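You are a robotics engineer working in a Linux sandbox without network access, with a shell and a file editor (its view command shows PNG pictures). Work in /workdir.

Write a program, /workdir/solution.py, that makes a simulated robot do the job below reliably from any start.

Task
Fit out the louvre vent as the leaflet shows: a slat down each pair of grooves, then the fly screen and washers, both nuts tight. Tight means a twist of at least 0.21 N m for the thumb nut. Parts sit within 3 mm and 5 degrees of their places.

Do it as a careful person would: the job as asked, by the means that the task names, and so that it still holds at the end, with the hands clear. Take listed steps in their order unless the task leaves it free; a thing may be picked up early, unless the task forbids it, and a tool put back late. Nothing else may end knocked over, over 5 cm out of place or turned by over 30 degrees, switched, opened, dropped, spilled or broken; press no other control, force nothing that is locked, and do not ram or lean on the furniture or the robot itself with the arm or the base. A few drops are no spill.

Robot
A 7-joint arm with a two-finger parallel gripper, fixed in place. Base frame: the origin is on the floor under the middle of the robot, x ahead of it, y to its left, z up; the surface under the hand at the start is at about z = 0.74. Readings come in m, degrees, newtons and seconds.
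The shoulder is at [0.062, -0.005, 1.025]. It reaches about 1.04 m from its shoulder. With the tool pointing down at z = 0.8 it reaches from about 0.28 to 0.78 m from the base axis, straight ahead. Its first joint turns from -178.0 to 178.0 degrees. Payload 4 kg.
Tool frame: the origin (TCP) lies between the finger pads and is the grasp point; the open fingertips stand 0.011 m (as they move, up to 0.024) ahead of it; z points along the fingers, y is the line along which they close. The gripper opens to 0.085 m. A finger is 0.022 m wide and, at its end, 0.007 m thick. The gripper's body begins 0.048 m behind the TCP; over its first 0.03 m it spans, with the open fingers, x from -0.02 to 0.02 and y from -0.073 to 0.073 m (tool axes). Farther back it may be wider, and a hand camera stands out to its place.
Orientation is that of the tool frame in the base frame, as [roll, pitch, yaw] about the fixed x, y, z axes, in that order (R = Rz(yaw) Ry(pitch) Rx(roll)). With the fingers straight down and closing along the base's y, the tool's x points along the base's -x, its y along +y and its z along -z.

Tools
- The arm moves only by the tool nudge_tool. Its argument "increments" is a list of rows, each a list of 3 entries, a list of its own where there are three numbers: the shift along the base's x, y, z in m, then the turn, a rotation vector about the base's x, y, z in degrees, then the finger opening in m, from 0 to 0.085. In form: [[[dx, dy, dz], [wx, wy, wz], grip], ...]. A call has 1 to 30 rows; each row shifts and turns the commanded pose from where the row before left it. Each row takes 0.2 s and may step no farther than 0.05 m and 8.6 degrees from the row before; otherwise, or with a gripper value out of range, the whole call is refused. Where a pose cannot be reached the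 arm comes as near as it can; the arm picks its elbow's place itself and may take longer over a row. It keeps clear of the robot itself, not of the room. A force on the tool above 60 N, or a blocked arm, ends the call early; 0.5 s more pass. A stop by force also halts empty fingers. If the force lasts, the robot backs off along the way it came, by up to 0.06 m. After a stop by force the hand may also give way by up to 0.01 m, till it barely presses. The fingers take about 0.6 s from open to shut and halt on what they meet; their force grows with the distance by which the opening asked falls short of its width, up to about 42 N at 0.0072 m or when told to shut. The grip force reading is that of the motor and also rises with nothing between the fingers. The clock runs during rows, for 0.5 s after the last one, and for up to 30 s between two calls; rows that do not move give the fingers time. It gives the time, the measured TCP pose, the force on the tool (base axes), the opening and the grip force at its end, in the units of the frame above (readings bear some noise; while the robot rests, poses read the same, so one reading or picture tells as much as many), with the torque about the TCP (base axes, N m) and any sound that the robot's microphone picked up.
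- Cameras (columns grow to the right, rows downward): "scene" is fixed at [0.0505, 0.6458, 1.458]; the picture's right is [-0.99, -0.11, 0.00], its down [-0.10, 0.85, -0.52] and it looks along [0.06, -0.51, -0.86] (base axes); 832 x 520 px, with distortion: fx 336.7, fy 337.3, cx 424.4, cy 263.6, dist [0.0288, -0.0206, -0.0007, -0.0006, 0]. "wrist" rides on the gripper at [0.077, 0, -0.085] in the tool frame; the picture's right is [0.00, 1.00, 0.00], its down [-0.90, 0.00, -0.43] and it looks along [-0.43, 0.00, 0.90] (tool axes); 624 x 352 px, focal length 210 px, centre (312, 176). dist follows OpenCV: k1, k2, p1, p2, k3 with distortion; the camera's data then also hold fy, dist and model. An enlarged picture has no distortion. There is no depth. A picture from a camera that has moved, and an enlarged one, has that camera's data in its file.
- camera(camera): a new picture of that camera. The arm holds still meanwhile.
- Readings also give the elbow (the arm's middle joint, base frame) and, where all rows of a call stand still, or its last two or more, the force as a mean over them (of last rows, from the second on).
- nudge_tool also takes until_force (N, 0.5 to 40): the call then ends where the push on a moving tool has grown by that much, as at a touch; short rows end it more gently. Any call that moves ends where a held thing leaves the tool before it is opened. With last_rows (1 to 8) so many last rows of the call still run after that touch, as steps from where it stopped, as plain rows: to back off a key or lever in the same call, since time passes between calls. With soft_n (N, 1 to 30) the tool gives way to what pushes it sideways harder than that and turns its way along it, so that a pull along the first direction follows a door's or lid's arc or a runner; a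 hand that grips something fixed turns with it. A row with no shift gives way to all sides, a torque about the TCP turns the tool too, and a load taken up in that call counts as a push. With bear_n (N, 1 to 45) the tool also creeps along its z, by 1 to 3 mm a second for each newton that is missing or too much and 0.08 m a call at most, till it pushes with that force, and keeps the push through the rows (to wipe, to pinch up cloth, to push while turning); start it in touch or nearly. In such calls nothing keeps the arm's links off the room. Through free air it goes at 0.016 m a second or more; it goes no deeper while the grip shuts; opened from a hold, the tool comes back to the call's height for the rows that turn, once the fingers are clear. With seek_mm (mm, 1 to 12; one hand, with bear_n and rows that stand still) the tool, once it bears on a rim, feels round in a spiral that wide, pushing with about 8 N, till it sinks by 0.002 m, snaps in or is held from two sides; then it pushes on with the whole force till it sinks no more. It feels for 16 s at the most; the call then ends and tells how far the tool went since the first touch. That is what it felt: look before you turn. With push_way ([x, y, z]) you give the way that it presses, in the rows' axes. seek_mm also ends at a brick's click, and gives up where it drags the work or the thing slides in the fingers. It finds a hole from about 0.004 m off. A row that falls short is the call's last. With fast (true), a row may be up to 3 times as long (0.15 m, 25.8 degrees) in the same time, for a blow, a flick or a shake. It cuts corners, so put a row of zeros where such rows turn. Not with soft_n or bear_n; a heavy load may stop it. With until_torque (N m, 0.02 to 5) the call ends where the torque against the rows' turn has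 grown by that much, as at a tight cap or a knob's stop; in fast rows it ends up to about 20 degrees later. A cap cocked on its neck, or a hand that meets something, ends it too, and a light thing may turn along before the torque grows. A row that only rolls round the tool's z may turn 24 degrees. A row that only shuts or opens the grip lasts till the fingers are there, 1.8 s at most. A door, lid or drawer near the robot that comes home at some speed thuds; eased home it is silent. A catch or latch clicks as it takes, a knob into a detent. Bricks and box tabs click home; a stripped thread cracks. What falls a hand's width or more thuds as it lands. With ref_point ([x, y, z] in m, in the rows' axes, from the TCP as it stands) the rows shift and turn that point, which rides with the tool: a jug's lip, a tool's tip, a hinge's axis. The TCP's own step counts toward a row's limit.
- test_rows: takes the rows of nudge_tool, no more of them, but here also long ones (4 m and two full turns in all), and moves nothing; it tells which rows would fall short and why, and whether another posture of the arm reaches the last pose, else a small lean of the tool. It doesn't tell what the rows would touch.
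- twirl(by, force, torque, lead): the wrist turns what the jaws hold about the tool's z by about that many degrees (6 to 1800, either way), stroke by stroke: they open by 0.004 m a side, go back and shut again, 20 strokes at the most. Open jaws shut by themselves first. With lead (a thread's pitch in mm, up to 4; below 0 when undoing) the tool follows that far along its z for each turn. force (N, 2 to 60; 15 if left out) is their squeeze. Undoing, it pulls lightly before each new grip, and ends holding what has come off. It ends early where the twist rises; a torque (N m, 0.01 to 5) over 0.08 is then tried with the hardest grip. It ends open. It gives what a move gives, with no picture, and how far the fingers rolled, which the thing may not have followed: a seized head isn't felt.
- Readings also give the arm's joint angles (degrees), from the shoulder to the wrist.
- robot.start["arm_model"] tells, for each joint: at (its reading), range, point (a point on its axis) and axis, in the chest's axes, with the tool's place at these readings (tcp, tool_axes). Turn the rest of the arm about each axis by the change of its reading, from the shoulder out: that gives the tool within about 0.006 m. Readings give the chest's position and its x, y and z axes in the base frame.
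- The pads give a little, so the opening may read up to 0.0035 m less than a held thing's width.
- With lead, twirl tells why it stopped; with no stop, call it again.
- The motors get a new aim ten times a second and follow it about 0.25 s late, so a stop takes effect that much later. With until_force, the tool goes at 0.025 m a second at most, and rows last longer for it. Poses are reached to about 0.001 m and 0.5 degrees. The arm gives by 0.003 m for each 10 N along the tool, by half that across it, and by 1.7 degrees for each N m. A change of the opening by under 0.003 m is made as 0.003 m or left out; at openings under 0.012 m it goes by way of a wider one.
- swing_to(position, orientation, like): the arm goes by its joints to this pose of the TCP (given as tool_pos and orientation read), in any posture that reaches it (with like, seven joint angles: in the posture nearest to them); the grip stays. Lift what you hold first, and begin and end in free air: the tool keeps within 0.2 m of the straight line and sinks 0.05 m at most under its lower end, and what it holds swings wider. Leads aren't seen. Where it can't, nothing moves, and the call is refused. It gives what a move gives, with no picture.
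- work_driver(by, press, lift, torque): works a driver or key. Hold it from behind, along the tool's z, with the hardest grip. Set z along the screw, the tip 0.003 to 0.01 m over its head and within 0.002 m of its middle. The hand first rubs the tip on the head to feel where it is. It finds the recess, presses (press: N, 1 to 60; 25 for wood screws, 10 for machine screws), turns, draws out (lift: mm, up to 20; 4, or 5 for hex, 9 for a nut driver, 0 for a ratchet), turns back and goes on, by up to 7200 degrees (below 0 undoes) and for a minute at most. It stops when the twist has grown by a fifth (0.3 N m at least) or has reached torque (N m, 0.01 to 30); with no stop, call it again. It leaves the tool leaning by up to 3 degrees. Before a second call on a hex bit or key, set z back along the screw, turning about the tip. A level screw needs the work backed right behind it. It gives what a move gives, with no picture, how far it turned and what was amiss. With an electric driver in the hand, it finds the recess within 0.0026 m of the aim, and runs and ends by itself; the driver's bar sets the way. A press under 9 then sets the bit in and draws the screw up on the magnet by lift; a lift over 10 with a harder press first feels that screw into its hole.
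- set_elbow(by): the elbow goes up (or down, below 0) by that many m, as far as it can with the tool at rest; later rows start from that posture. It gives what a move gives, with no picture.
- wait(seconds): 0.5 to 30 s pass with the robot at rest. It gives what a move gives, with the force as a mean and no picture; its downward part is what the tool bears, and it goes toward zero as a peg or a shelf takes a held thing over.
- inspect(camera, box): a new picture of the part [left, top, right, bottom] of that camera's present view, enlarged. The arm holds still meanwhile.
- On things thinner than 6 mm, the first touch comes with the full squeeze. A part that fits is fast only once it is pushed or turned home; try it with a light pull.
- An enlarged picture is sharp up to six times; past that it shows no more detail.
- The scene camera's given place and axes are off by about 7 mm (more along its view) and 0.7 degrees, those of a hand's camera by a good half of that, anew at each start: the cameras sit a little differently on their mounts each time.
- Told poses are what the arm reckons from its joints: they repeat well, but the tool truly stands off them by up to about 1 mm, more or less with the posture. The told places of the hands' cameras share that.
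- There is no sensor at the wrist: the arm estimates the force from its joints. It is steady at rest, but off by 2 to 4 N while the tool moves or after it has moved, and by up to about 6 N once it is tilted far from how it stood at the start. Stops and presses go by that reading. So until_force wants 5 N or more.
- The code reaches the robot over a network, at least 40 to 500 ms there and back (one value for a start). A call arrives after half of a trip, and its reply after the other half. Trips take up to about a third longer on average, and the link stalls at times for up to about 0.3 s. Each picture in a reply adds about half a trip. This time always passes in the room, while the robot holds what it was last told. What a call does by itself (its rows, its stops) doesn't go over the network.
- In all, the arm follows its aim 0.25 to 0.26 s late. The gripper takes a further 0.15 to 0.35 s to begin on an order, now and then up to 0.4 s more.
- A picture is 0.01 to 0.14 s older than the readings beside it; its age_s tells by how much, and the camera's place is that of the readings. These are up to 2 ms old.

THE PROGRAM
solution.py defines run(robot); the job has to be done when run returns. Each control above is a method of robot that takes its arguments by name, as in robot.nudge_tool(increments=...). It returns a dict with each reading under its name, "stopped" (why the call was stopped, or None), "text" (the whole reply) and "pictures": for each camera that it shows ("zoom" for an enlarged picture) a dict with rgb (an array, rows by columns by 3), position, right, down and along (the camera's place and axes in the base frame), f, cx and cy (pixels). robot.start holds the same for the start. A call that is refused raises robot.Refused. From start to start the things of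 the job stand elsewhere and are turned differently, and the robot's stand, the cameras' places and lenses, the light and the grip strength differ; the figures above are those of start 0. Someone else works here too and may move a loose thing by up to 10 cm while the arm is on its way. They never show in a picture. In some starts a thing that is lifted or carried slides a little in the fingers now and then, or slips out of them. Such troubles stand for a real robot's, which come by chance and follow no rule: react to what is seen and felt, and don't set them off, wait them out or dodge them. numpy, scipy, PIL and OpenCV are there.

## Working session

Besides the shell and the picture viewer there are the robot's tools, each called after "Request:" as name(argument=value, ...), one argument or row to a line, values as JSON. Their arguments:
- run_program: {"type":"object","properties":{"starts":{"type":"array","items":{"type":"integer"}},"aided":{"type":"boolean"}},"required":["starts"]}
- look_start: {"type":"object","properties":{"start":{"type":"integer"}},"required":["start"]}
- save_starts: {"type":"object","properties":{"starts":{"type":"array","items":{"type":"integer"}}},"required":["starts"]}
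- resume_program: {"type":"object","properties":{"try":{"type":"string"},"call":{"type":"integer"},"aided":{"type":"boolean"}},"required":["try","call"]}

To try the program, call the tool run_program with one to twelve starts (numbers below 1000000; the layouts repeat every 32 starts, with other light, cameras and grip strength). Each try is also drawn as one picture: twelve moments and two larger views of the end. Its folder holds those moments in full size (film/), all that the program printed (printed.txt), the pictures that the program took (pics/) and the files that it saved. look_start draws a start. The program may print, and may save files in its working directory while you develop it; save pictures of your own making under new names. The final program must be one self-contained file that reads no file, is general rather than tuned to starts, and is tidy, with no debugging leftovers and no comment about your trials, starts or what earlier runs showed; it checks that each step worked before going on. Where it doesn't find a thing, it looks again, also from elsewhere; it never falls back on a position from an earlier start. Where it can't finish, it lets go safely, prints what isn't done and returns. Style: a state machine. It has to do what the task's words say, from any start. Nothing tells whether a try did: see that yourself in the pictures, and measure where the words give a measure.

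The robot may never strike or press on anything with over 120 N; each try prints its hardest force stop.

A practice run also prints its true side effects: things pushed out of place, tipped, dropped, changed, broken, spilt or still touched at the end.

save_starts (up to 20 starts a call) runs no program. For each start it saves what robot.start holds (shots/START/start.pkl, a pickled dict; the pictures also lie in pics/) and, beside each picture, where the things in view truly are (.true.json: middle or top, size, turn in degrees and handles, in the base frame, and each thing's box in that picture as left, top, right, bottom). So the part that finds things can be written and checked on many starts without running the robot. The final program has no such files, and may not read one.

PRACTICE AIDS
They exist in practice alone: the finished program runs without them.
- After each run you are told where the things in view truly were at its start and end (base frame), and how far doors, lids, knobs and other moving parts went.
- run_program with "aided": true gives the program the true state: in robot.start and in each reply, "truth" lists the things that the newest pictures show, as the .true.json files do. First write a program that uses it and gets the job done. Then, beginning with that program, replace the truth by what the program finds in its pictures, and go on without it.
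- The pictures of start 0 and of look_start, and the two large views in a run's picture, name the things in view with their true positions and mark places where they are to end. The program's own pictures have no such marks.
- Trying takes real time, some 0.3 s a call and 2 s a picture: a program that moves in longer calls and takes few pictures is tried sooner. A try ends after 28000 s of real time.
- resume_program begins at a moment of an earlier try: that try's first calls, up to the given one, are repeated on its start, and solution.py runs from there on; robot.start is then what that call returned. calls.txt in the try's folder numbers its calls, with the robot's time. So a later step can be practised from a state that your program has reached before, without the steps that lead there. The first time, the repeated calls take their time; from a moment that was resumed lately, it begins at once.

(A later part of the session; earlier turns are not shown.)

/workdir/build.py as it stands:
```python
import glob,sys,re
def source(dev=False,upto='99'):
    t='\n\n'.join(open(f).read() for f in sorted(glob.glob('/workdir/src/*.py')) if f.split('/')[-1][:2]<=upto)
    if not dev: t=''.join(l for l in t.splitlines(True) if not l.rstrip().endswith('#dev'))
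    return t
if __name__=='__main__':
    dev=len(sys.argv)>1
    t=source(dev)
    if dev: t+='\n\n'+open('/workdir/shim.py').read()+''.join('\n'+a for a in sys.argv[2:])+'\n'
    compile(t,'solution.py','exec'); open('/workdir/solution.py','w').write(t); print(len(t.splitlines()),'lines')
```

```bash
cd /workdir; cat src/30_bench.py src/35_slats.py; cat dropcfg.py
```

```text
# ---------------------------------------------------------------- what stands on the bench

def grid(low, high, step=0.006):
    """Points that fill a box."""
    axes = [np.linspace(a, b, 1 + int(np.ceil((b - a) / step))) for a, b in zip(low, high)]
    return np.stack(np.meshgrid(*axes), -1).reshape(-1, 3)


def vent_body():
    (u, v), (inner_u, inner_v) = VENT_OUTER, VENT_INNER
    top = grid((-u, -v, 0), (u, v, 0))
    rim = Outline.rectangle(VENT_OUTER, ANY).points
    return np.vstack([top[(abs(top[:, 0]) > inner_u) | (abs(top[:, 1]) > inner_v)],
                      Outline.rectangle(VENT_INNER, ANY).points, rim - 0.02 * UP, rim - 0.04 * UP]
                     + [grid((-0.003, v - 0.003, 0), (0.003, v + 0.003, STUD_HEIGHT)) for v in STUD_V])


def rack_body():
    """From the table under its middle, with x along the slats."""
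    x, y = RACK_HALF
    rail = grid((RAIL_SPAN[0], -y, RACK_FLOOR), (RAIL_SPAN[1], y, RAIL_HEIGHT), 0.01)
    return np.vstack([grid((-x, -y, RACK_FLOOR), (x, y, RACK_FLOOR), 0.009), rail, rail * [-1, 1, 1]])


VENT_BODY, RACK_BODY = vent_body(), rack_body()
VENT_BOX = np.array([[-VENT_OUTER[0], -VENT_OUTER[1], -VENT_HEIGHT], [*VENT_OUTER, 0]])
SLAT_BOX = np.array([[-SLAT_HALF, -SLAT_THICK / 2, -SLAT_WIDE], [SLAT_HALF, SLAT_THICK / 2, 0]])
SLAT_BODY, SLAT_CORNERS = grid(*SLAT_BOX), corners(SLAT_BOX)
SLAT_FACE = Pose([0, SLAT_THICK / 2, -SLAT_WIDE / 2], turn("x", -90))      # the middle of a face, z out of it
SLAT_FACE_BOX = np.array([[-SLAT_HALF, -SLAT_WIDE / 2, -SLAT_THICK], [SLAT_HALF, SLAT_WIDE / 2, 0]])
SCREEN_BOX = np.array([[-SCREEN_HALF, -SCREEN_HALF, -SCREEN_THICK], [SCREEN_HALF, SCREEN_HALF, 0]])
SCREEN_BARS = [np.array([[x0, y0, -SCREEN_THICK], [x1, y1, 0.0]]) for x0, y0, x1, y1 in [
    (-0.125, -0.125, 0.125, -0.103), (-0.125, 0.103, 0.125, 0.125), (-0.125, -0.008, 0.125, 0.008),
    (-0.125, -0.125, -0.107, 0.125), (0.107, -0.125, 0.125, 0.125)]]
HANDLE_BOX = np.array([[-HANDLE_HALF[0], -HANDLE_HALF[1], 0], [*HANDLE_HALF, HANDLE_HEIGHT]])
SCREEN_BODY = np.vstack([grid(low * [1, 1, 0], high) for low, high in SCREEN_BARS] + [grid(*HANDLE_BOX)])
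LEAFLET_BODY = grid((0, -LEAFLET_HALF, 0), (0, LEAFLET_HALF, LEAFLET_LENGTH), 0.012) @ turn("y", LEAFLET_LEAN).T


class Bench:
    """The things found so far, as points that the hand keeps clear of."""

    def __init__(self, shoulder):
        self.table = TABLE_Z
        ring = Outline.circle(0.05, ANY).points[::3] + shoulder
        self.bodies = {"robot": np.vstack([ring + z * UP for z in np.arange(-0.28, 0.06, 0.02)])}

    def put(self, name, pose, body):
        self.bodies[name] = pose.out(body)

    def remove(self, prefix):
        self.bodies = {name: body for name, body in self.bodies.items() if not name.startswith(prefix)}

    def named(self, prefix):
        return [body for name, body in self.bodies.items() if name.startswith(prefix)]

    def points(self, *ignored):
        return np.vstack([body for name, body in self.bodies.items() if name not in ignored])

    def clearance(self, pose, boxes, points, table=True):
        """How far boxes that ride with a pose stay from the points and, if asked, the table."""
        local = pose.into(points).astype(np.float32)
        local = local[((local > boxes.min((0, 1)) - 0.05) & (local < boxes.max((0, 1)) + 0.05)).all(1)]
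        middle, half = boxes.mean(1), (boxes[:, 1] - boxes[:, 0]) / 2
        outside = np.maximum(abs(local[:, None] - middle.astype(np.float32)) - half.astype(np.float32), 0)
        nearest = np.sqrt(np.min(np.einsum("nbk,nbk->nb", outside, outside), initial=0.05 ** 2))
        lowest = np.min(pose.out(middle)[:, 2] - half @ abs(pose.R[2]))
        return min(nearest, lowest - self.table) if table else nearest
# ---------------------------------------------------------------- finding slats

def racked_slats(views, middle, earlier):
    """The slats that stand upright in the rack, whose upper edges are at the height of `middle`.
    One that was seen earlier and may now be hidden under a fallen one still counts, if all is red there."""
    slats, red = [], RedPatches(views)

    def is_new(pose):
        return all(abs(slat.into(pose.p)[1]) > 0.02 for slat in slats)

    def is_red(slat):
        return red.shares(slat, SLAT_BOX * [1, 1, 0.5])[1] < 0.2

    for _, pose in search(views, SLAT, middle, 0.2, np.arange(-90, 90, 1.5), 0.002, count=40):
        if is_new(pose):
            fit = Fit(views, SLAT_ASLANT, pose, (10, 10, 3, 0, 2, 4), 2.5)
            ends = fit.pose.out([[SLAT_HALF, 0, 0], [-SLAT_HALF, 0, 0]])
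            slat = Pose.flat(*fit.pose.p[:2], middle[2], fit.pose.yaw)
            if fit.support > 0.75 and fit.doubt[0] < 2 and abs(ends[:, 2] - middle[2]).max() < 0.0025 and is_red(slat):
                slats.append(slat)
                note('racked', fit.pose.p, ends[:, 2], fit.support, fit.doubt[:6])  #dev
    note('hidden', [red.shares(slat, SLAT_BOX * [1, 1, 0.5]) for slat in earlier if is_new(slat)])  #dev
    return slats + [slat for slat in earlier if is_new(slat) and is_red(slat)]


class RedPatches:
    """The red in some views that no known slat accounts for. A pixel counts up to 1 if it is such red,
    down to -1 if it is not red, and 0 if it tells nothing."""

    def __init__(self, views, known=(), vent=None):
        self.views, self.maps = views, []
        for view in views:
            red = redness(view.rgb)
            votes = np.clip((red - np.median(red) - 0.19) / 0.08, -1, 1) * view.free
            for points in known:
                np.minimum(votes, 0, out=votes, where=cv2.dilate(view.silhouette(points), np.ones((3, 3))) > 0)
            if vent:                           # it may hide part of a slat
                np.maximum(votes, -0.3, out=votes, where=view.silhouette(vent.out(corners(VENT_BOX))) > 0)
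            self.maps.append(votes)

    def densest(self, centre, reach):
        """Where most of the red is, at the height of `centre`, and about how many slats' worth."""
        plane = plan_grid(centre, centre[2], reach, 0.005)
        seen = sum(view.colours(plane)[1] for view in self.views)
        red = sum(sample(np.maximum(votes, 0), view.project(plane)) * view.colours(plane)[1]
                  for view, votes in zip(self.views, self.maps))
        near = cv2.GaussianBlur(np.float32((red / np.maximum(seen, 1)) ** 2), (0, 0), 12)
        return plane.reshape(-1, 3)[near.argmax()], near.max() / 0.3

    def shares(self, slat, box=SLAT_BOX):
        """How much of a slat's silhouettes is such red, and how much is not red at all."""
        votes = np.concatenate([votes[view.silhouette(slat.out(corners(box))) > 0]
                                for view, votes in zip(self.views, self.maps)] + [[0]])
        return np.mean(votes > 0.5), np.mean(votes < -0.5)

    def stray_slat(self, near, table):
        """A slat in any pose near a place, whose silhouettes cover most of the red; or None."""

        def pose(x):
            return Pose(x[:3], turn("ZYX", x[3:])) * Pose(SLAT_WIDE / 2 * UP)

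        def cost(x):
            points = pose(x).out(SLAT_CORNERS)
            masks = [view.silhouette(points) for view in self.views]
            return (1e6 * max(0.0, table - points[:, 2].min())
                    - sum(cv2.mean(votes, mask)[0] * cv2.countNonZero(mask) for votes, mask in zip(self.maps, masks)))

        bounds = [(near[0] - 0.08, near[0] + 0.08), (near[1] - 0.08, near[1] + 0.08), (table, table + 0.09),
                  (-120, 120), (-40, 40), (-120, 120)]
        best = min((differential_evolution(cost, bounds, popsize=8, maxiter=80, tol=0.002, recombination=0.9,
                                           seed=seed, polish=False) for seed in range(4)), key=lambda found: found.fun)
        red, other = self.shares(pose(best.x))
        note("stray", best.x, best.fun, red, other)  #dev
        return pose(best.x) if red > 0.15 and other < 0.15 else None
_run1=run
def run(robot):
    import zlib
    rng=np.random.default_rng(zlib.crc32(np.asarray(robot.start['pictures']['wrist']['rgb']).tobytes())+_L.get('seed',0))
    _L['drop']={}
    for n in (int(rng.integers(1,4)),int(rng.integers(5,8))):
        kind=rng.random()
        if kind<0.4: d=[((rng.uniform(0,0.06),rng.uniform(-0.05,0.05),rng.uniform(0,0.03)),tuple(rng.uniform(-1,1,3)*(12,8,15)))]
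        elif kind<0.7: d=[((rng.uniform(0.06,0.17),rng.uniform(-0.05,0.05),rng.uniform(0.02,0.05)),tuple(rng.uniform(-1,1,3)*(20,10,25)))]
        else: d=[((0,0,0.04),(0,0,0)),((rng.uniform(-0.06,0.1),rng.uniform(-0.03,0.08),rng.uniform(0.11,0.13),0),tuple(rng.uniform(-1,1,3)*(25,8,20)))]
        _L['drop'][n]=d
    _L['stop_at']=6
    _run1(robot)
```

```bash
cd /workdir; cp -r src src_031; python build.py dev "$(cat dropcfg.py)" "TRIES=5"
```

```text
2044 lines
```

Request:
run_program(
  starts=[100,101,102,103,104,105,106,107,108,109,110,111],
  aided=true,
)

```text
start 100: the program ran to its end; ended at 1043 s after 510 calls; force stops 0; side effects: none; picture: runs/032_start100/film.png
truly, at the start (base frame, m): louvre slat middle [0.388, 0.349, 0.775], turned -89.0 degrees; louvre slat middle [0.434, 0.35, 0.775], turned -89.0 degrees; louvre slat middle [0.48, 0.351, 0.775], turned -89.0 degrees; louvre slat middle [0.526, 0.352, 0.775], turned -89.0 degrees; louvre slat middle [0.572, 0.354, 0.775], turned -89.0 degrees; louvre slat middle [0.618, 0.355, 0.775], turned -89.0 degrees; fly screen middle [0.503, -0.224, 0.755], turned -88.0 degrees; rubber washer middle [0.711, 0.134, 0.744], turned 145.0 degrees; rubber washer middle [0.755, -0.231, 0.744], turned 124.0 degrees; thumb nut middle [0.542, -0.418, 0.748], turned -72.0 degrees; thumb nut middle [0.749, -0.291, 0.748], turned -160.0 degrees; louvre frame middle [0.5, 0.05, 0.782], turned -90.0 degrees; slat rack middle [0.503, 0.352, 0.753], turned -89.0 degrees
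truly, at the end (base frame, m): louvre slat middle [0.449, 0.049, 0.77], turned -90.0 degrees; louvre slat middle [0.415, 0.049, 0.77], turned 90.0 degrees; louvre slat middle [0.483, 0.051, 0.77], turned 90.0 degrees; louvre slat middle [0.517, 0.05, 0.77], turned 90.0 degrees; louvre slat middle [0.551, 0.05, 0.77], turned 90.0 degrees; louvre slat middle [0.585, 0.049, 0.77], turned -90.0 degrees; fly screen middle [0.503, -0.224, 0.755], turned -88.0 degrees; rubber washer middle [0.711, 0.134, 0.744], turned 145.0 degrees; rubber washer middle [0.755, -0.231, 0.744], turned 124.0 degrees; thumb nut middle [0.542, -0.418, 0.748], turned -72.0 degrees; thumb nut middle [0.749, -0.291, 0.748], turned -160.0 degrees; louvre frame middle [0.5, 0.05, 0.782], turned -90.0 degrees; leaflet middle [0.849, 0.03, 0.873], turned -91.0 degrees; slat rack middle [0.502, 0.351, 0.753], turned -89.0 degrees
setback: slipped (test)
setback: slipped (test)

start 101: the program ran to its end; ended at 801 s after 448 calls; force stops 0; side effects: none; picture: runs/032_start101/film.png
truly, at the start (base frame, m): louvre slat middle [0.431, 0.443, 0.775], turned -96.0 degrees; louvre slat middle [0.477, 0.438, 0.775], turned -96.0 degrees; louvre slat middle [0.523, 0.434, 0.775], turned -96.0 degrees; louvre slat middle [0.568, 0.429, 0.775], turned -96.0 degrees; louvre slat middle [0.614, 0.425, 0.775], turned -96.0 degrees; louvre slat middle [0.66, 0.42, 0.775], turned -96.0 degrees; fly screen middle [0.498, -0.175, 0.755], turned -88.0 degrees; rubber washer middle [0.704, -0.083, 0.744], turned 50.0 degrees; rubber washer middle [0.693, -0.028, 0.744], turned 174.0 degrees; thumb nut middle [0.752, 0.109, 0.748], turned 11.0 degrees; thumb nut middle [0.698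, -0.14, 0.748], turned 6.0 degrees
truly, at the end (base frame, m): louvre slat middle [0.533, 0.15, 0.77], turned 90.0 degrees; louvre slat middle [0.465, 0.149, 0.77], turned 90.0 degrees; louvre slat middle [0.499, 0.15, 0.77], turned 90.0 degrees; louvre slat middle [0.567, 0.149, 0.77], turned -90.0 degrees; louvre slat middle [0.601, 0.15, 0.77], turned 90.0 degrees; louvre slat middle [0.635, 0.15, 0.77], turned 90.0 degrees; fly screen middle [0.498, -0.175, 0.755], turned -88.0 degrees; rubber washer middle [0.704, -0.083, 0.744], turned 50.0 degrees; rubber washer middle [0.693, -0.028, 0.744], turned 174.0 degrees; thumb nut middle [0.752, 0.109, 0.748], turned 11.0 degrees; thumb nut middle [0.698, -0.14, 0.748], turned 6.0 degrees; louvre frame middle [0.55, 0.15, 0.782], turned -90.0 degrees; slat rack middle [0.539, 0.431, 0.753], turned -96.0 degrees; leaflet middle [0.898, 0.091, 0.873], turned -86.0 degrees
setback: slipped (test)
setback: slipped (test)

start 102: the program ran to its end; ended at 994 s after 533 calls; force stops 0; side effects: none; picture: runs/032_start102/film.png
truly, at the start (base frame, m): louvre slat middle [0.319, 0.304, 0.775], turned -99.0 degrees; louvre slat middle [0.365, 0.297, 0.775], turned -99.0 degrees; louvre slat middle [0.41, 0.29, 0.775], turned -99.0 degrees; louvre slat middle [0.456, 0.283, 0.775], turned -99.0 degrees; louvre slat middle [0.501, 0.276, 0.775], turned -99.0 degrees; louvre slat middle [0.547, 0.269, 0.775], turned -99.0 degrees; fly screen middle [0.379, -0.335, 0.755], turned -67.0 degrees; rubber washer middle [0.609, -0.225, 0.744], turned -47.0 degrees; rubber washer middle [0.663, -0.241, 0.744], turned 4.0 degrees; thumb nut middle [0.665, -0.407, 0.748], turned -56.0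 degrees; thumb nut middle [0.608, -0.174, 0.748], turned -118.0 degrees; louvre frame middle [0.4, 0.0, 0.782], turned -90.0 degrees; slat rack middle [0.433, 0.286, 0.753], turned -99.0 degrees; leaflet middle [0.74, 0.088, 0.873], turned -88.0 degrees
truly, at the end (base frame, m): louvre slat middle [0.485, 0.0, 0.77], turned 90.0 degrees; louvre slat middle [0.451, 0.0, 0.77], turned 90.0 degrees; louvre slat middle [0.417, 0.0, 0.77], turned -90.0 degrees; louvre slat middle [0.349, 0.0, 0.77], turned 90.0 degrees; louvre slat middle [0.383, -0.001, 0.77], turned 90.0 degrees; louvre slat middle [0.315, 0.0, 0.77], turned 90.0 degrees; fly screen middle [0.379, -0.335, 0.755], turned -67.0 degrees; rubber washer middle [0.609, -0.225, 0.744], turned -47.0 degrees; rubber washer middle [0.663, -0.241, 0.744], turned 4.0 degrees; thumb nut middle [0.665, -0.407, 0.748], turned -56.0 degrees; thumb nut middle [0.608, -0.174, 0.748], turned -118.0 degrees; louvre frame middle [0.4, 0.0, 0.782], turned -90.0 degrees; leaflet middle [0.74, 0.088, 0.873], turned -88.0 degrees; slat rack middle [0.433, 0.286, 0.753], turned -99.0 degrees
setback: slipped (test)
setback: slipped (test)

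start 103: the program ran to its end; ended at 2060 s after 808 calls; force stops 0; side effects: none; picture: runs/032_start103/film.png
truly, at the start (base frame, m): louvre slat middle [0.336, 0.282, 0.775], turned -71.0 degrees; louvre slat middle [0.38, 0.297, 0.775], turned -71.0 degrees; louvre slat middle [0.423, 0.312, 0.775], turned -71.0 degrees; louvre slat middle [0.467, 0.327, 0.775], turned -71.0 degrees; louvre slat middle [0.51, 0.342, 0.775], turned -71.0 degrees; louvre slat middle [0.554, 0.357, 0.775], turned -71.0 degrees; fly screen middle [0.432, -0.326, 0.755], turned -107.0 degrees; rubber washer middle [0.635, -0.305, 0.744], turned 15.0 degrees; rubber washer middle [0.724, -0.394, 0.744], turned 130.0 degrees; thumb nut middle [0.627, -0.165, 0.748], turned -103.0 degrees; thumb nut middle [0.625, -0.234, 0.748], turned 22.0 degrees; slat rack middle [0.445, 0.32, 0.753], turned -71.0 degrees; louvre frame middle [0.45, 0.0, 0.782], turned -90.0 degrees
truly, at the end (base frame, m): louvre slat middle [0.433, 0.0, 0.77], turned -90.0 degrees; louvre slat middle [0.399, 0.0, 0.77], turned 90.0 degrees; louvre slat middle [0.365, 0.0, 0.77], turned 90.0 degrees; louvre slat middle [0.484, 0.338, 0.778], turned -71.0 degrees; louvre slat middle [0.511, 0.343, 0.775], turned -71.0 degrees; louvre slat middle [0.467, -0.001, 0.77], turned 90.0 degrees; fly screen middle [0.432, -0.326, 0.755], turned -107.0 degrees; rubber washer middle [0.635, -0.305, 0.744], turned 15.0 degrees; rubber washer middle [0.724, -0.394, 0.744], turned 130.0 degrees; thumb nut middle [0.627, -0.165, 0.748], turned -103.0 degrees; thumb nut middle [0.625, -0.234, 0.748], turned 22.0 degrees; slat rack middle [0.445, 0.319, 0.753], turned -71.0 degrees;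 louvre frame middle [0.45, 0.0, 0.782], turned -90.0 degrees; leaflet middle [0.779, 0.026, 0.873], turned -92.0 degrees
setback: the part slipped out of the fingers
setback: slipped (test)
setback: no slat can be brought to its grooves
setback: no slat can be brought to its grooves
setback: no slat can be brought to its grooves
setback: no slat can be brought to its grooves
setback: no slat can be brought to its grooves
setback: no slat can be brought to its grooves
not done: slat 5, slat 6, fly screen, left washer, left nut, tightening the left nut, right washer, right nut, tightening the right nut

start 104: the program ran to its end; ended at 915 s after 486 calls; force stops 0; side effects: none; picture: runs/032_start104/film.png
truly, at the start (base frame, m): louvre slat middle [0.313, 0.475, 0.775], turned -69.0 degrees; louvre slat middle [0.356, 0.492, 0.775], turned -69.0 degrees; louvre slat middle [0.399, 0.508, 0.775], turned -69.0 degrees; louvre slat middle [0.442, 0.525, 0.775], turned -69.0 degrees; louvre slat middle [0.485, 0.541, 0.775], turned -69.0 degrees; louvre slat middle [0.528, 0.557, 0.775], turned -69.0 degrees; fly screen middle [0.405, -0.176, 0.755], turned 79.0 degrees; rubber washer middle [0.597, -0.119, 0.744], turned 24.0 degrees; rubber washer middle [0.642, 0.24, 0.744], turned -123.0 degrees; thumb nut middle [0.759, -0.108, 0.748], turned -158.0 degrees; thumb nut middle [0.637, 0.018, 0.748], turned -146.0 degrees; louvre frame middle [0.45, 0.2, 0.782], turned -90.0 degrees; leaflet middle [0.822, 0.196, 0.873], turned -91.0 degrees; slat rack middle [0.421, 0.516, 0.753], turned -69.0 degrees
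truly, at the end (base frame, m): louvre slat middle [0.365, 0.201, 0.77], turned 90.0 degrees; louvre slat middle [0.399, 0.2, 0.77], turned 90.0 degrees; louvre slat middle [0.433, 0.2, 0.77], turned 90.0 degrees; louvre slat middle [0.467, 0.2, 0.77], turned 90.0 degrees; louvre slat middle [0.501, 0.2, 0.77], turned -90.0 degrees; louvre slat middle [0.535, 0.2, 0.77], turned 90.0 degrees; fly screen middle [0.405, -0.176, 0.755], turned 79.0 degrees; rubber washer middle [0.642, 0.24, 0.744], turned -123.0 degrees; thumb nut middle [0.759, -0.108, 0.748], turned -158.0 degrees; thumb nut middle [0.637, 0.018, 0.748], turned -146.0 degrees; louvre frame middle [0.45, 0.2, 0.782], turned -90.0 degrees; leaflet middle [0.822, 0.196, 0.873], turned -91.0 degrees; slat rack middle [0.424, 0.518, 0.753], turned -67.0 degrees
setback: slipped (test)
setback: slipped (test)
setback: the part slipped out of the fingers

start 105: the program ran to its end; ended at 876 s after 491 calls; force stops 0; side effects: none; picture: runs/032_start105/film.png
truly, at the start (base frame, m): louvre slat middle [0.47, 0.366, 0.775], turned -79.0 degrees; louvre slat middle [0.515, 0.375, 0.775], turned -79.0 degrees; louvre slat middle [0.56, 0.385, 0.775], turned -79.0 degrees; louvre slat middle [0.605, 0.394, 0.775], turned -79.0 degrees; louvre slat middle [0.65, 0.403, 0.775], turned -79.0 degrees; louvre slat middle [0.696, 0.412, 0.775], turned -79.0 degrees; fly screen middle [0.515, -0.19, 0.755], turned -90.0 degrees; rubber washer middle [0.747, 0.067, 0.744], turned -147.0 degrees; rubber washer middle [0.709, -0.275, 0.744], turned -70.0 degrees; thumb nut middle [0.753, -0.042, 0.748], turned 17.0 degrees; thumb nut middle [0.618, -0.352, 0.748], turned -167.0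 degrees; louvre frame middle [0.55, 0.1, 0.782], turned -90.0 degrees; slat rack middle [0.583, 0.389, 0.753], turned -79.0 degrees
truly, at the end (base frame, m): louvre slat middle [0.465, 0.1, 0.77], turned 90.0 degrees; louvre slat middle [0.499, 0.1, 0.77], turned 90.0 degrees; louvre slat middle [0.533, 0.1, 0.77], turned -90.0 degrees; louvre slat middle [0.567, 0.1, 0.77], turned -90.0 degrees; louvre slat middle [0.601, 0.1, 0.77], turned 90.0 degrees; louvre slat middle [0.635, 0.1, 0.77], turned 90.0 degrees; fly screen middle [0.515, -0.19, 0.755], turned -90.0 degrees; rubber washer middle [0.747, 0.067, 0.744], turned -147.0 degrees; rubber washer middle [0.709, -0.275, 0.744], turned -70.0 degrees; thumb nut middle [0.753, -0.042, 0.748], turned 17.0 degrees; thumb nut middle [0.618, -0.352, 0.748], turned -167.0 degrees; louvre frame middle [0.55, 0.1, 0.782], turned -90.0 degrees; slat rack middle [0.582, 0.389, 0.753], turned -78.0 degrees; leaflet middle [0.915, 0.071, 0.873], turned -93.0 degrees
setback: slipped (test)
setback: slipped (test)

start 106: the program ran to its end; ended at 1285 s after 586 calls; force stops 0; side effects: none; picture: runs/032_start106/film.png
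truly, at the start (base frame, m): louvre slat middle [0.493, -0.032, 0.775], turned -112.0 degrees; louvre slat middle [0.536, -0.049, 0.775], turned -112.0 degrees; louvre slat middle [0.579, -0.066, 0.775], turned -112.0 degrees; louvre slat middle [0.621, -0.083, 0.775], turned -112.0 degrees; louvre slat middle [0.664, -0.099, 0.775], turned -112.0 degrees; louvre slat middle [0.707, -0.116, 0.775], turned -112.0 degrees; fly screen middle [0.063, -0.555, 0.755], turned 58.0 degrees; rubber washer middle [0.207, -0.435, 0.744], turned -86.0 degrees; rubber washer middle [0.359, -0.515, 0.744], turned 73.0 degrees; thumb nut middle [0.24, -0.398, 0.748], turned 42.0 degrees; thumb nut middle [0.258, -0.716, 0.748], turned -53.0 degrees
truly, at the end (base frame, m): louvre slat middle [0.342, -0.271, 0.77], turned -135.0 degrees; louvre slat middle [0.318, -0.247, 0.77], turned 45.0 degrees; louvre slat middle [0.294, -0.223, 0.77], turned 45.0 degrees; louvre slat middle [0.366, -0.295, 0.77], turned -135.0 degrees; louvre slat middle [0.389, -0.32, 0.77], turned 45.0 degrees; louvre slat middle [0.413, -0.344, 0.77], turned 45.0 degrees; fly screen middle [0.063, -0.555, 0.755], turned 58.0 degrees; rubber washer middle [0.207, -0.435, 0.744], turned -86.0 degrees; rubber washer middle [0.359, -0.515, 0.744], turned 73.0 degrees; thumb nut middle [0.24, -0.398, 0.748], turned 42.0 degrees; thumb nut middle [0.258, -0.716, 0.748], turned -53.0 degrees; louvre frame middle [0.353, -0.283, 0.782], turned -135.0 degrees; leaflet middle [0.516, -0.587, 0.873], turned -145.0 degrees; slat rack middle [0.599, -0.074, 0.753], turned -112.0 degrees
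setback: slipped (test)
setback: slipped (test)

start 107: the program ran to its end; ended at 1756 s after 808 calls; force stops 0; side effects: lv slat1 on the floor; picture: runs/032_start107/film.png
truly, at the start (base frame, m): louvre slat middle [0.298, 0.435, 0.775], turned -86.0 degrees; louvre slat middle [0.344, 0.438, 0.775], turned -86.0 degrees; louvre slat middle [0.39, 0.441, 0.775], turned -86.0 degrees; louvre slat middle [0.436, 0.444, 0.775], turned -86.0 degrees; louvre slat middle [0.482, 0.447, 0.775], turned -86.0 degrees; louvre slat middle [0.528, 0.451, 0.775], turned -86.0 degrees; fly screen middle [0.388, -0.168, 0.755], turned 0.0 degrees; rubber washer middle [0.553, -0.162, 0.744], turned 157.0 degrees; rubber washer middle [0.603, -0.16, 0.744], turned -158.0 degrees; thumb nut middle [0.597, -0.264, 0.748], turned 44.0 degrees; thumb nut middle [0.636, -0.044, 0.748], turned -4.0 degrees; louvre frame middle [0.45, 0.15, 0.782], turned -90.0 degrees; leaflet middle [0.811, 0.076, 0.873], turned -86.0 degrees
truly, at the end (base frame, m): louvre slat middle [0.136, 0.344, 0.003], turned -70.0 degrees; louvre slat middle [0.365, 0.15, 0.77], turned 90.0 degrees; louvre slat middle [0.399, 0.15, 0.77], turned 90.0 degrees; louvre slat middle [0.433, 0.151, 0.77], turned 90.0 degrees; louvre slat middle [0.467, 0.15, 0.77], turned 90.0 degrees; louvre slat middle [0.501, 0.149, 0.77], turned -90.0 degrees; fly screen middle [0.388, -0.168, 0.755], turned 0.0 degrees; rubber washer middle [0.553, -0.162, 0.744], turned 157.0 degrees; rubber washer middle [0.603, -0.16, 0.744], turned -158.0 degrees; thumb nut middle [0.597, -0.264, 0.748], turned 44.0 degrees; thumb nut middle [0.636, -0.044, 0.748], turned -4.0 degrees; leaflet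 middle [0.811, 0.076, 0.873], turned -86.0 degrees; louvre frame middle [0.45, 0.15, 0.782], turned -90.0 degrees
setback: slipped (test)
setback: the fingers did not close on the fallen slat
setback: slipped (test)
setback: no slat is to be seen
setback: no slat is to be seen
setback: no slat is to be seen
setback: no slat is to be seen
setback: no slat is to be seen
setback: no slat is to be seen
not done: slat 6, fly screen, left washer, left nut, tightening the left nut, right washer, right nut, tightening the right nut

start 108: the program ran to its end; ended at 1107 s after 540 calls; force stops 0; side effects: none; picture: runs/032_start108/film.png
truly, at the start (base frame, m): louvre slat middle [0.338, 0.468, 0.775], turned -87.0 degrees; louvre slat middle [0.383, 0.47, 0.775], turned -87.0 degrees; louvre slat middle [0.429, 0.473, 0.775], turned -87.0 degrees; louvre slat middle [0.475, 0.476, 0.775], turned -87.0 degrees; louvre slat middle [0.521, 0.478, 0.775], turned -87.0 degrees; louvre slat middle [0.567, 0.481, 0.775], turned -87.0 degrees; fly screen middle [0.419, -0.096, 0.755], turned -2.0 degrees; rubber washer middle [0.632, 0.075, 0.744], turned -122.0 degrees; rubber washer middle [0.503, -0.278, 0.744], turned 88.0 degrees; thumb nut middle [0.702, -0.074, 0.748], turned 38.0 degrees; thumb nut middle [0.642, 0.184, 0.748], turned -76.0 degrees; slat rack middle [0.452, 0.474, 0.753], turned -87.0 degrees; louvre frame middle [0.45, 0.2, 0.782], turned -90.0 degrees
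truly, at the end (base frame, m): louvre slat middle [0.365, 0.2, 0.77], turned 90.0 degrees; louvre slat middle [0.399, 0.199, 0.77], turned 90.0 degrees; louvre slat middle [0.433, 0.2, 0.77], turned 90.0 degrees; louvre slat middle [0.467, 0.201, 0.77], turned 90.0 degrees; louvre slat middle [0.501, 0.201, 0.77], turned 90.0 degrees; louvre slat middle [0.535, 0.2, 0.77], turned 90.0 degrees; fly screen middle [0.419, -0.096, 0.755], turned -2.0 degrees; rubber washer middle [0.632, 0.075, 0.744], turned -122.0 degrees; rubber washer middle [0.503, -0.278, 0.744], turned 88.0 degrees; thumb nut middle [0.702, -0.074, 0.748], turned 38.0 degrees; thumb nut middle [0.642, 0.184, 0.748], turned -76.0 degrees; louvre frame middle [0.45, 0.2, 0.782], turned -90.0 degrees; slat rack middle [0.448, 0.473, 0.753], turned -87.0 degrees; leaflet middle [0.817, 0.173, 0.873], turned -90.0 degrees
setback: slipped (test)
setback: slipped (test)

start 109: the program ran to its end; ended at 1443 s after 609 calls; force stops 0; side effects: none; picture: runs/032_start109/film.png
truly, at the start (base frame, m): louvre slat middle [0.313, 0.432, 0.775], turned -66.0 degrees; louvre slat middle [0.355, 0.45, 0.775], turned -66.0 degrees; louvre slat middle [0.397, 0.468, 0.775], turned -66.0 degrees; louvre slat middle [0.439, 0.487, 0.775], turned -66.0 degrees; louvre slat middle [0.481, 0.505, 0.775], turned -66.0 degrees; louvre slat middle [0.524, 0.523, 0.775], turned -66.0 degrees; fly screen middle [0.406, -0.255, 0.755], turned -69.0 degrees; rubber washer middle [0.634, 0.197, 0.744], turned 175.0 degrees; rubber washer middle [0.604, -0.168, 0.744], turned 160.0 degrees; thumb nut middle [0.628, -0.288, 0.748], turned 117.0 degrees; thumb nut middle [0.616,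 -0.1, 0.748], turned 42.0 degrees; louvre frame middle [0.45, 0.15, 0.782], turned -90.0 degrees
truly, at the end (base frame, m): louvre slat middle [0.365, 0.151, 0.77], turned 90.0 degrees; louvre slat middle [0.399, 0.151, 0.77], turned -90.0 degrees; louvre slat middle [0.433, 0.151, 0.77], turned 90.0 degrees; louvre slat middle [0.467, 0.151, 0.77], turned 90.0 degrees; louvre slat middle [0.413, 0.161, 0.801], turned -78.0 degrees; louvre slat middle [0.523, 0.523, 0.775], turned -66.0 degrees; fly screen middle [0.406, -0.255, 0.755], turned -69.0 degrees; rubber washer middle [0.634, 0.197, 0.744], turned 175.0 degrees; thumb nut middle [0.628, -0.288, 0.748], turned 117.0 degrees; louvre frame middle [0.45, 0.15, 0.782], turned -90.0 degrees; slat rack middle [0.418, 0.477, 0.753], turned -66.0 degrees; leaflet middle [0.8, 0.096, 0.873], turned -95.0 degrees
setback: slipped (test)
setback: slipped (test)
setback: the fingers met something over the fallen slat
setback: the fingers met something over the fallen slat
setback: the fingers did not close on the slat
setback: the fingers met something over the fallen slat
setback: the fingers met something over the fallen slat
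not done: slat 5, slat 6, fly screen, left washer, left nut, tightening the left nut, right washer, right nut, tightening the right nut

start 110: the program ran to its end; ended at 852 s after 454 calls; force stops 0; side effects: none; picture: runs/032_start110/film.png
truly, at the start (base frame, m): louvre slat middle [0.401, 0.33, 0.775], turned -82.0 degrees; louvre slat middle [0.447, 0.337, 0.775], turned -82.0 degrees; louvre slat middle [0.492, 0.343, 0.775], turned -82.0 degrees; louvre slat middle [0.538, 0.349, 0.775], turned -82.0 degrees; louvre slat middle [0.584, 0.356, 0.775], turned -82.0 degrees; louvre slat middle [0.629, 0.362, 0.775], turned -82.0 degrees; fly screen middle [0.546, -0.313, 0.755], turned 103.0 degrees; rubber washer middle [0.762, 0.115, 0.744], turned -72.0 degrees; rubber washer middle [0.769, -0.236, 0.744], turned 154.0 degrees; thumb nut middle [0.784, -0.303, 0.748], turned -165.0 degrees; thumb nut middle [0.778, -0.088, 0.748], turned -113.0 degrees; louvre frame middle [0.55, 0.05, 0.782], turned -90.0 degrees
truly, at the end (base frame, m): louvre slat middle [0.465, 0.05, 0.77], turned 90.0 degrees; louvre slat middle [0.499, 0.05, 0.77], turned -90.0 degrees; louvre slat middle [0.533, 0.05, 0.77], turned 90.0 degrees; louvre slat middle [0.567, 0.05, 0.77], turned 90.0 degrees; louvre slat middle [0.601, 0.05, 0.77], turned -90.0 degrees; louvre slat middle [0.635, 0.05, 0.77], turned 90.0 degrees; fly screen middle [0.546, -0.313, 0.755], turned 103.0 degrees; rubber washer middle [0.762, 0.115, 0.744], turned -72.0 degrees; rubber washer middle [0.769, -0.236, 0.744], turned 154.0 degrees; thumb nut middle [0.784, -0.303, 0.748], turned -165.0 degrees; thumb nut middle [0.778, -0.088, 0.748], turned -113.0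 degrees; louvre frame middle [0.55, 0.05, 0.782], turned -90.0 degrees; slat rack middle [0.515, 0.346, 0.753], turned -82.0 degrees; leaflet middle [0.916, 0.077, 0.873], turned -91.0 degrees
setback: slipped (test)
setback: slipped (test)

start 111: the program ran to its end; ended at 1012 s after 508 calls; force stops 0; side effects: none; picture: runs/032_start111/film.png
truly, at the start (base frame, m): louvre slat middle [0.434, 0.501, 0.775], turned -94.0 degrees; louvre slat middle [0.48, 0.498, 0.775], turned -94.0 degrees; louvre slat middle [0.526, 0.495, 0.775], turned -94.0 degrees; louvre slat middle [0.572, 0.491, 0.775], turned -94.0 degrees; louvre slat middle [0.618, 0.488, 0.775], turned -94.0 degrees; louvre slat middle [0.664, 0.485, 0.775], turned -94.0 degrees; fly screen middle [0.467, -0.124, 0.755], turned 99.0 degrees; rubber washer middle [0.65, -0.226, 0.744], turned -30.0 degrees; rubber washer middle [0.682, 0.271, 0.744], turned -38.0 degrees; thumb nut middle [0.688, 0.121, 0.748], turned 6.0 degrees; thumb nut middle [0.671, -0.113, 0.748], turned -119.0 degrees; louvre frame middle [0.5, 0.2, 0.782], turned -90.0 degrees; slat rack middle [0.549, 0.493, 0.753], turned -94.0 degrees; leaflet middle [0.846, 0.18, 0.873], turned -89.0 degrees
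truly, at the end (base frame, m): louvre slat middle [0.415, 0.2, 0.77], turned 90.0 degrees; louvre slat middle [0.449, 0.2, 0.77], turned 90.0 degrees; louvre slat middle [0.483, 0.199, 0.77], turned 90.0 degrees; louvre slat middle [0.517, 0.2, 0.77], turned 90.0 degrees; louvre slat middle [0.551, 0.2, 0.77], turned 90.0 degrees; louvre slat middle [0.585, 0.2, 0.77], turned -90.0 degrees; fly screen middle [0.467, -0.124, 0.755], turned 99.0 degrees; rubber washer middle [0.65, -0.226, 0.744], turned -30.0 degrees; rubber washer middle [0.682, 0.271, 0.744], turned -38.0 degrees; thumb nut middle [0.688, 0.121, 0.748], turned 6.0 degrees; thumb nut middle [0.671, -0.113, 0.748], turned -119.0 degrees; louvre frame middle [0.5, 0.2, 0.782], turned -90.0 degrees; leaflet middle [0.846, 0.18, 0.873], turned -89.0 degrees; slat rack middle [0.547, 0.493, 0.753], turned -94.0 degrees
setback: the part slipped out of the fingers
setback: slipped (test)
setback: slipped (test)
```

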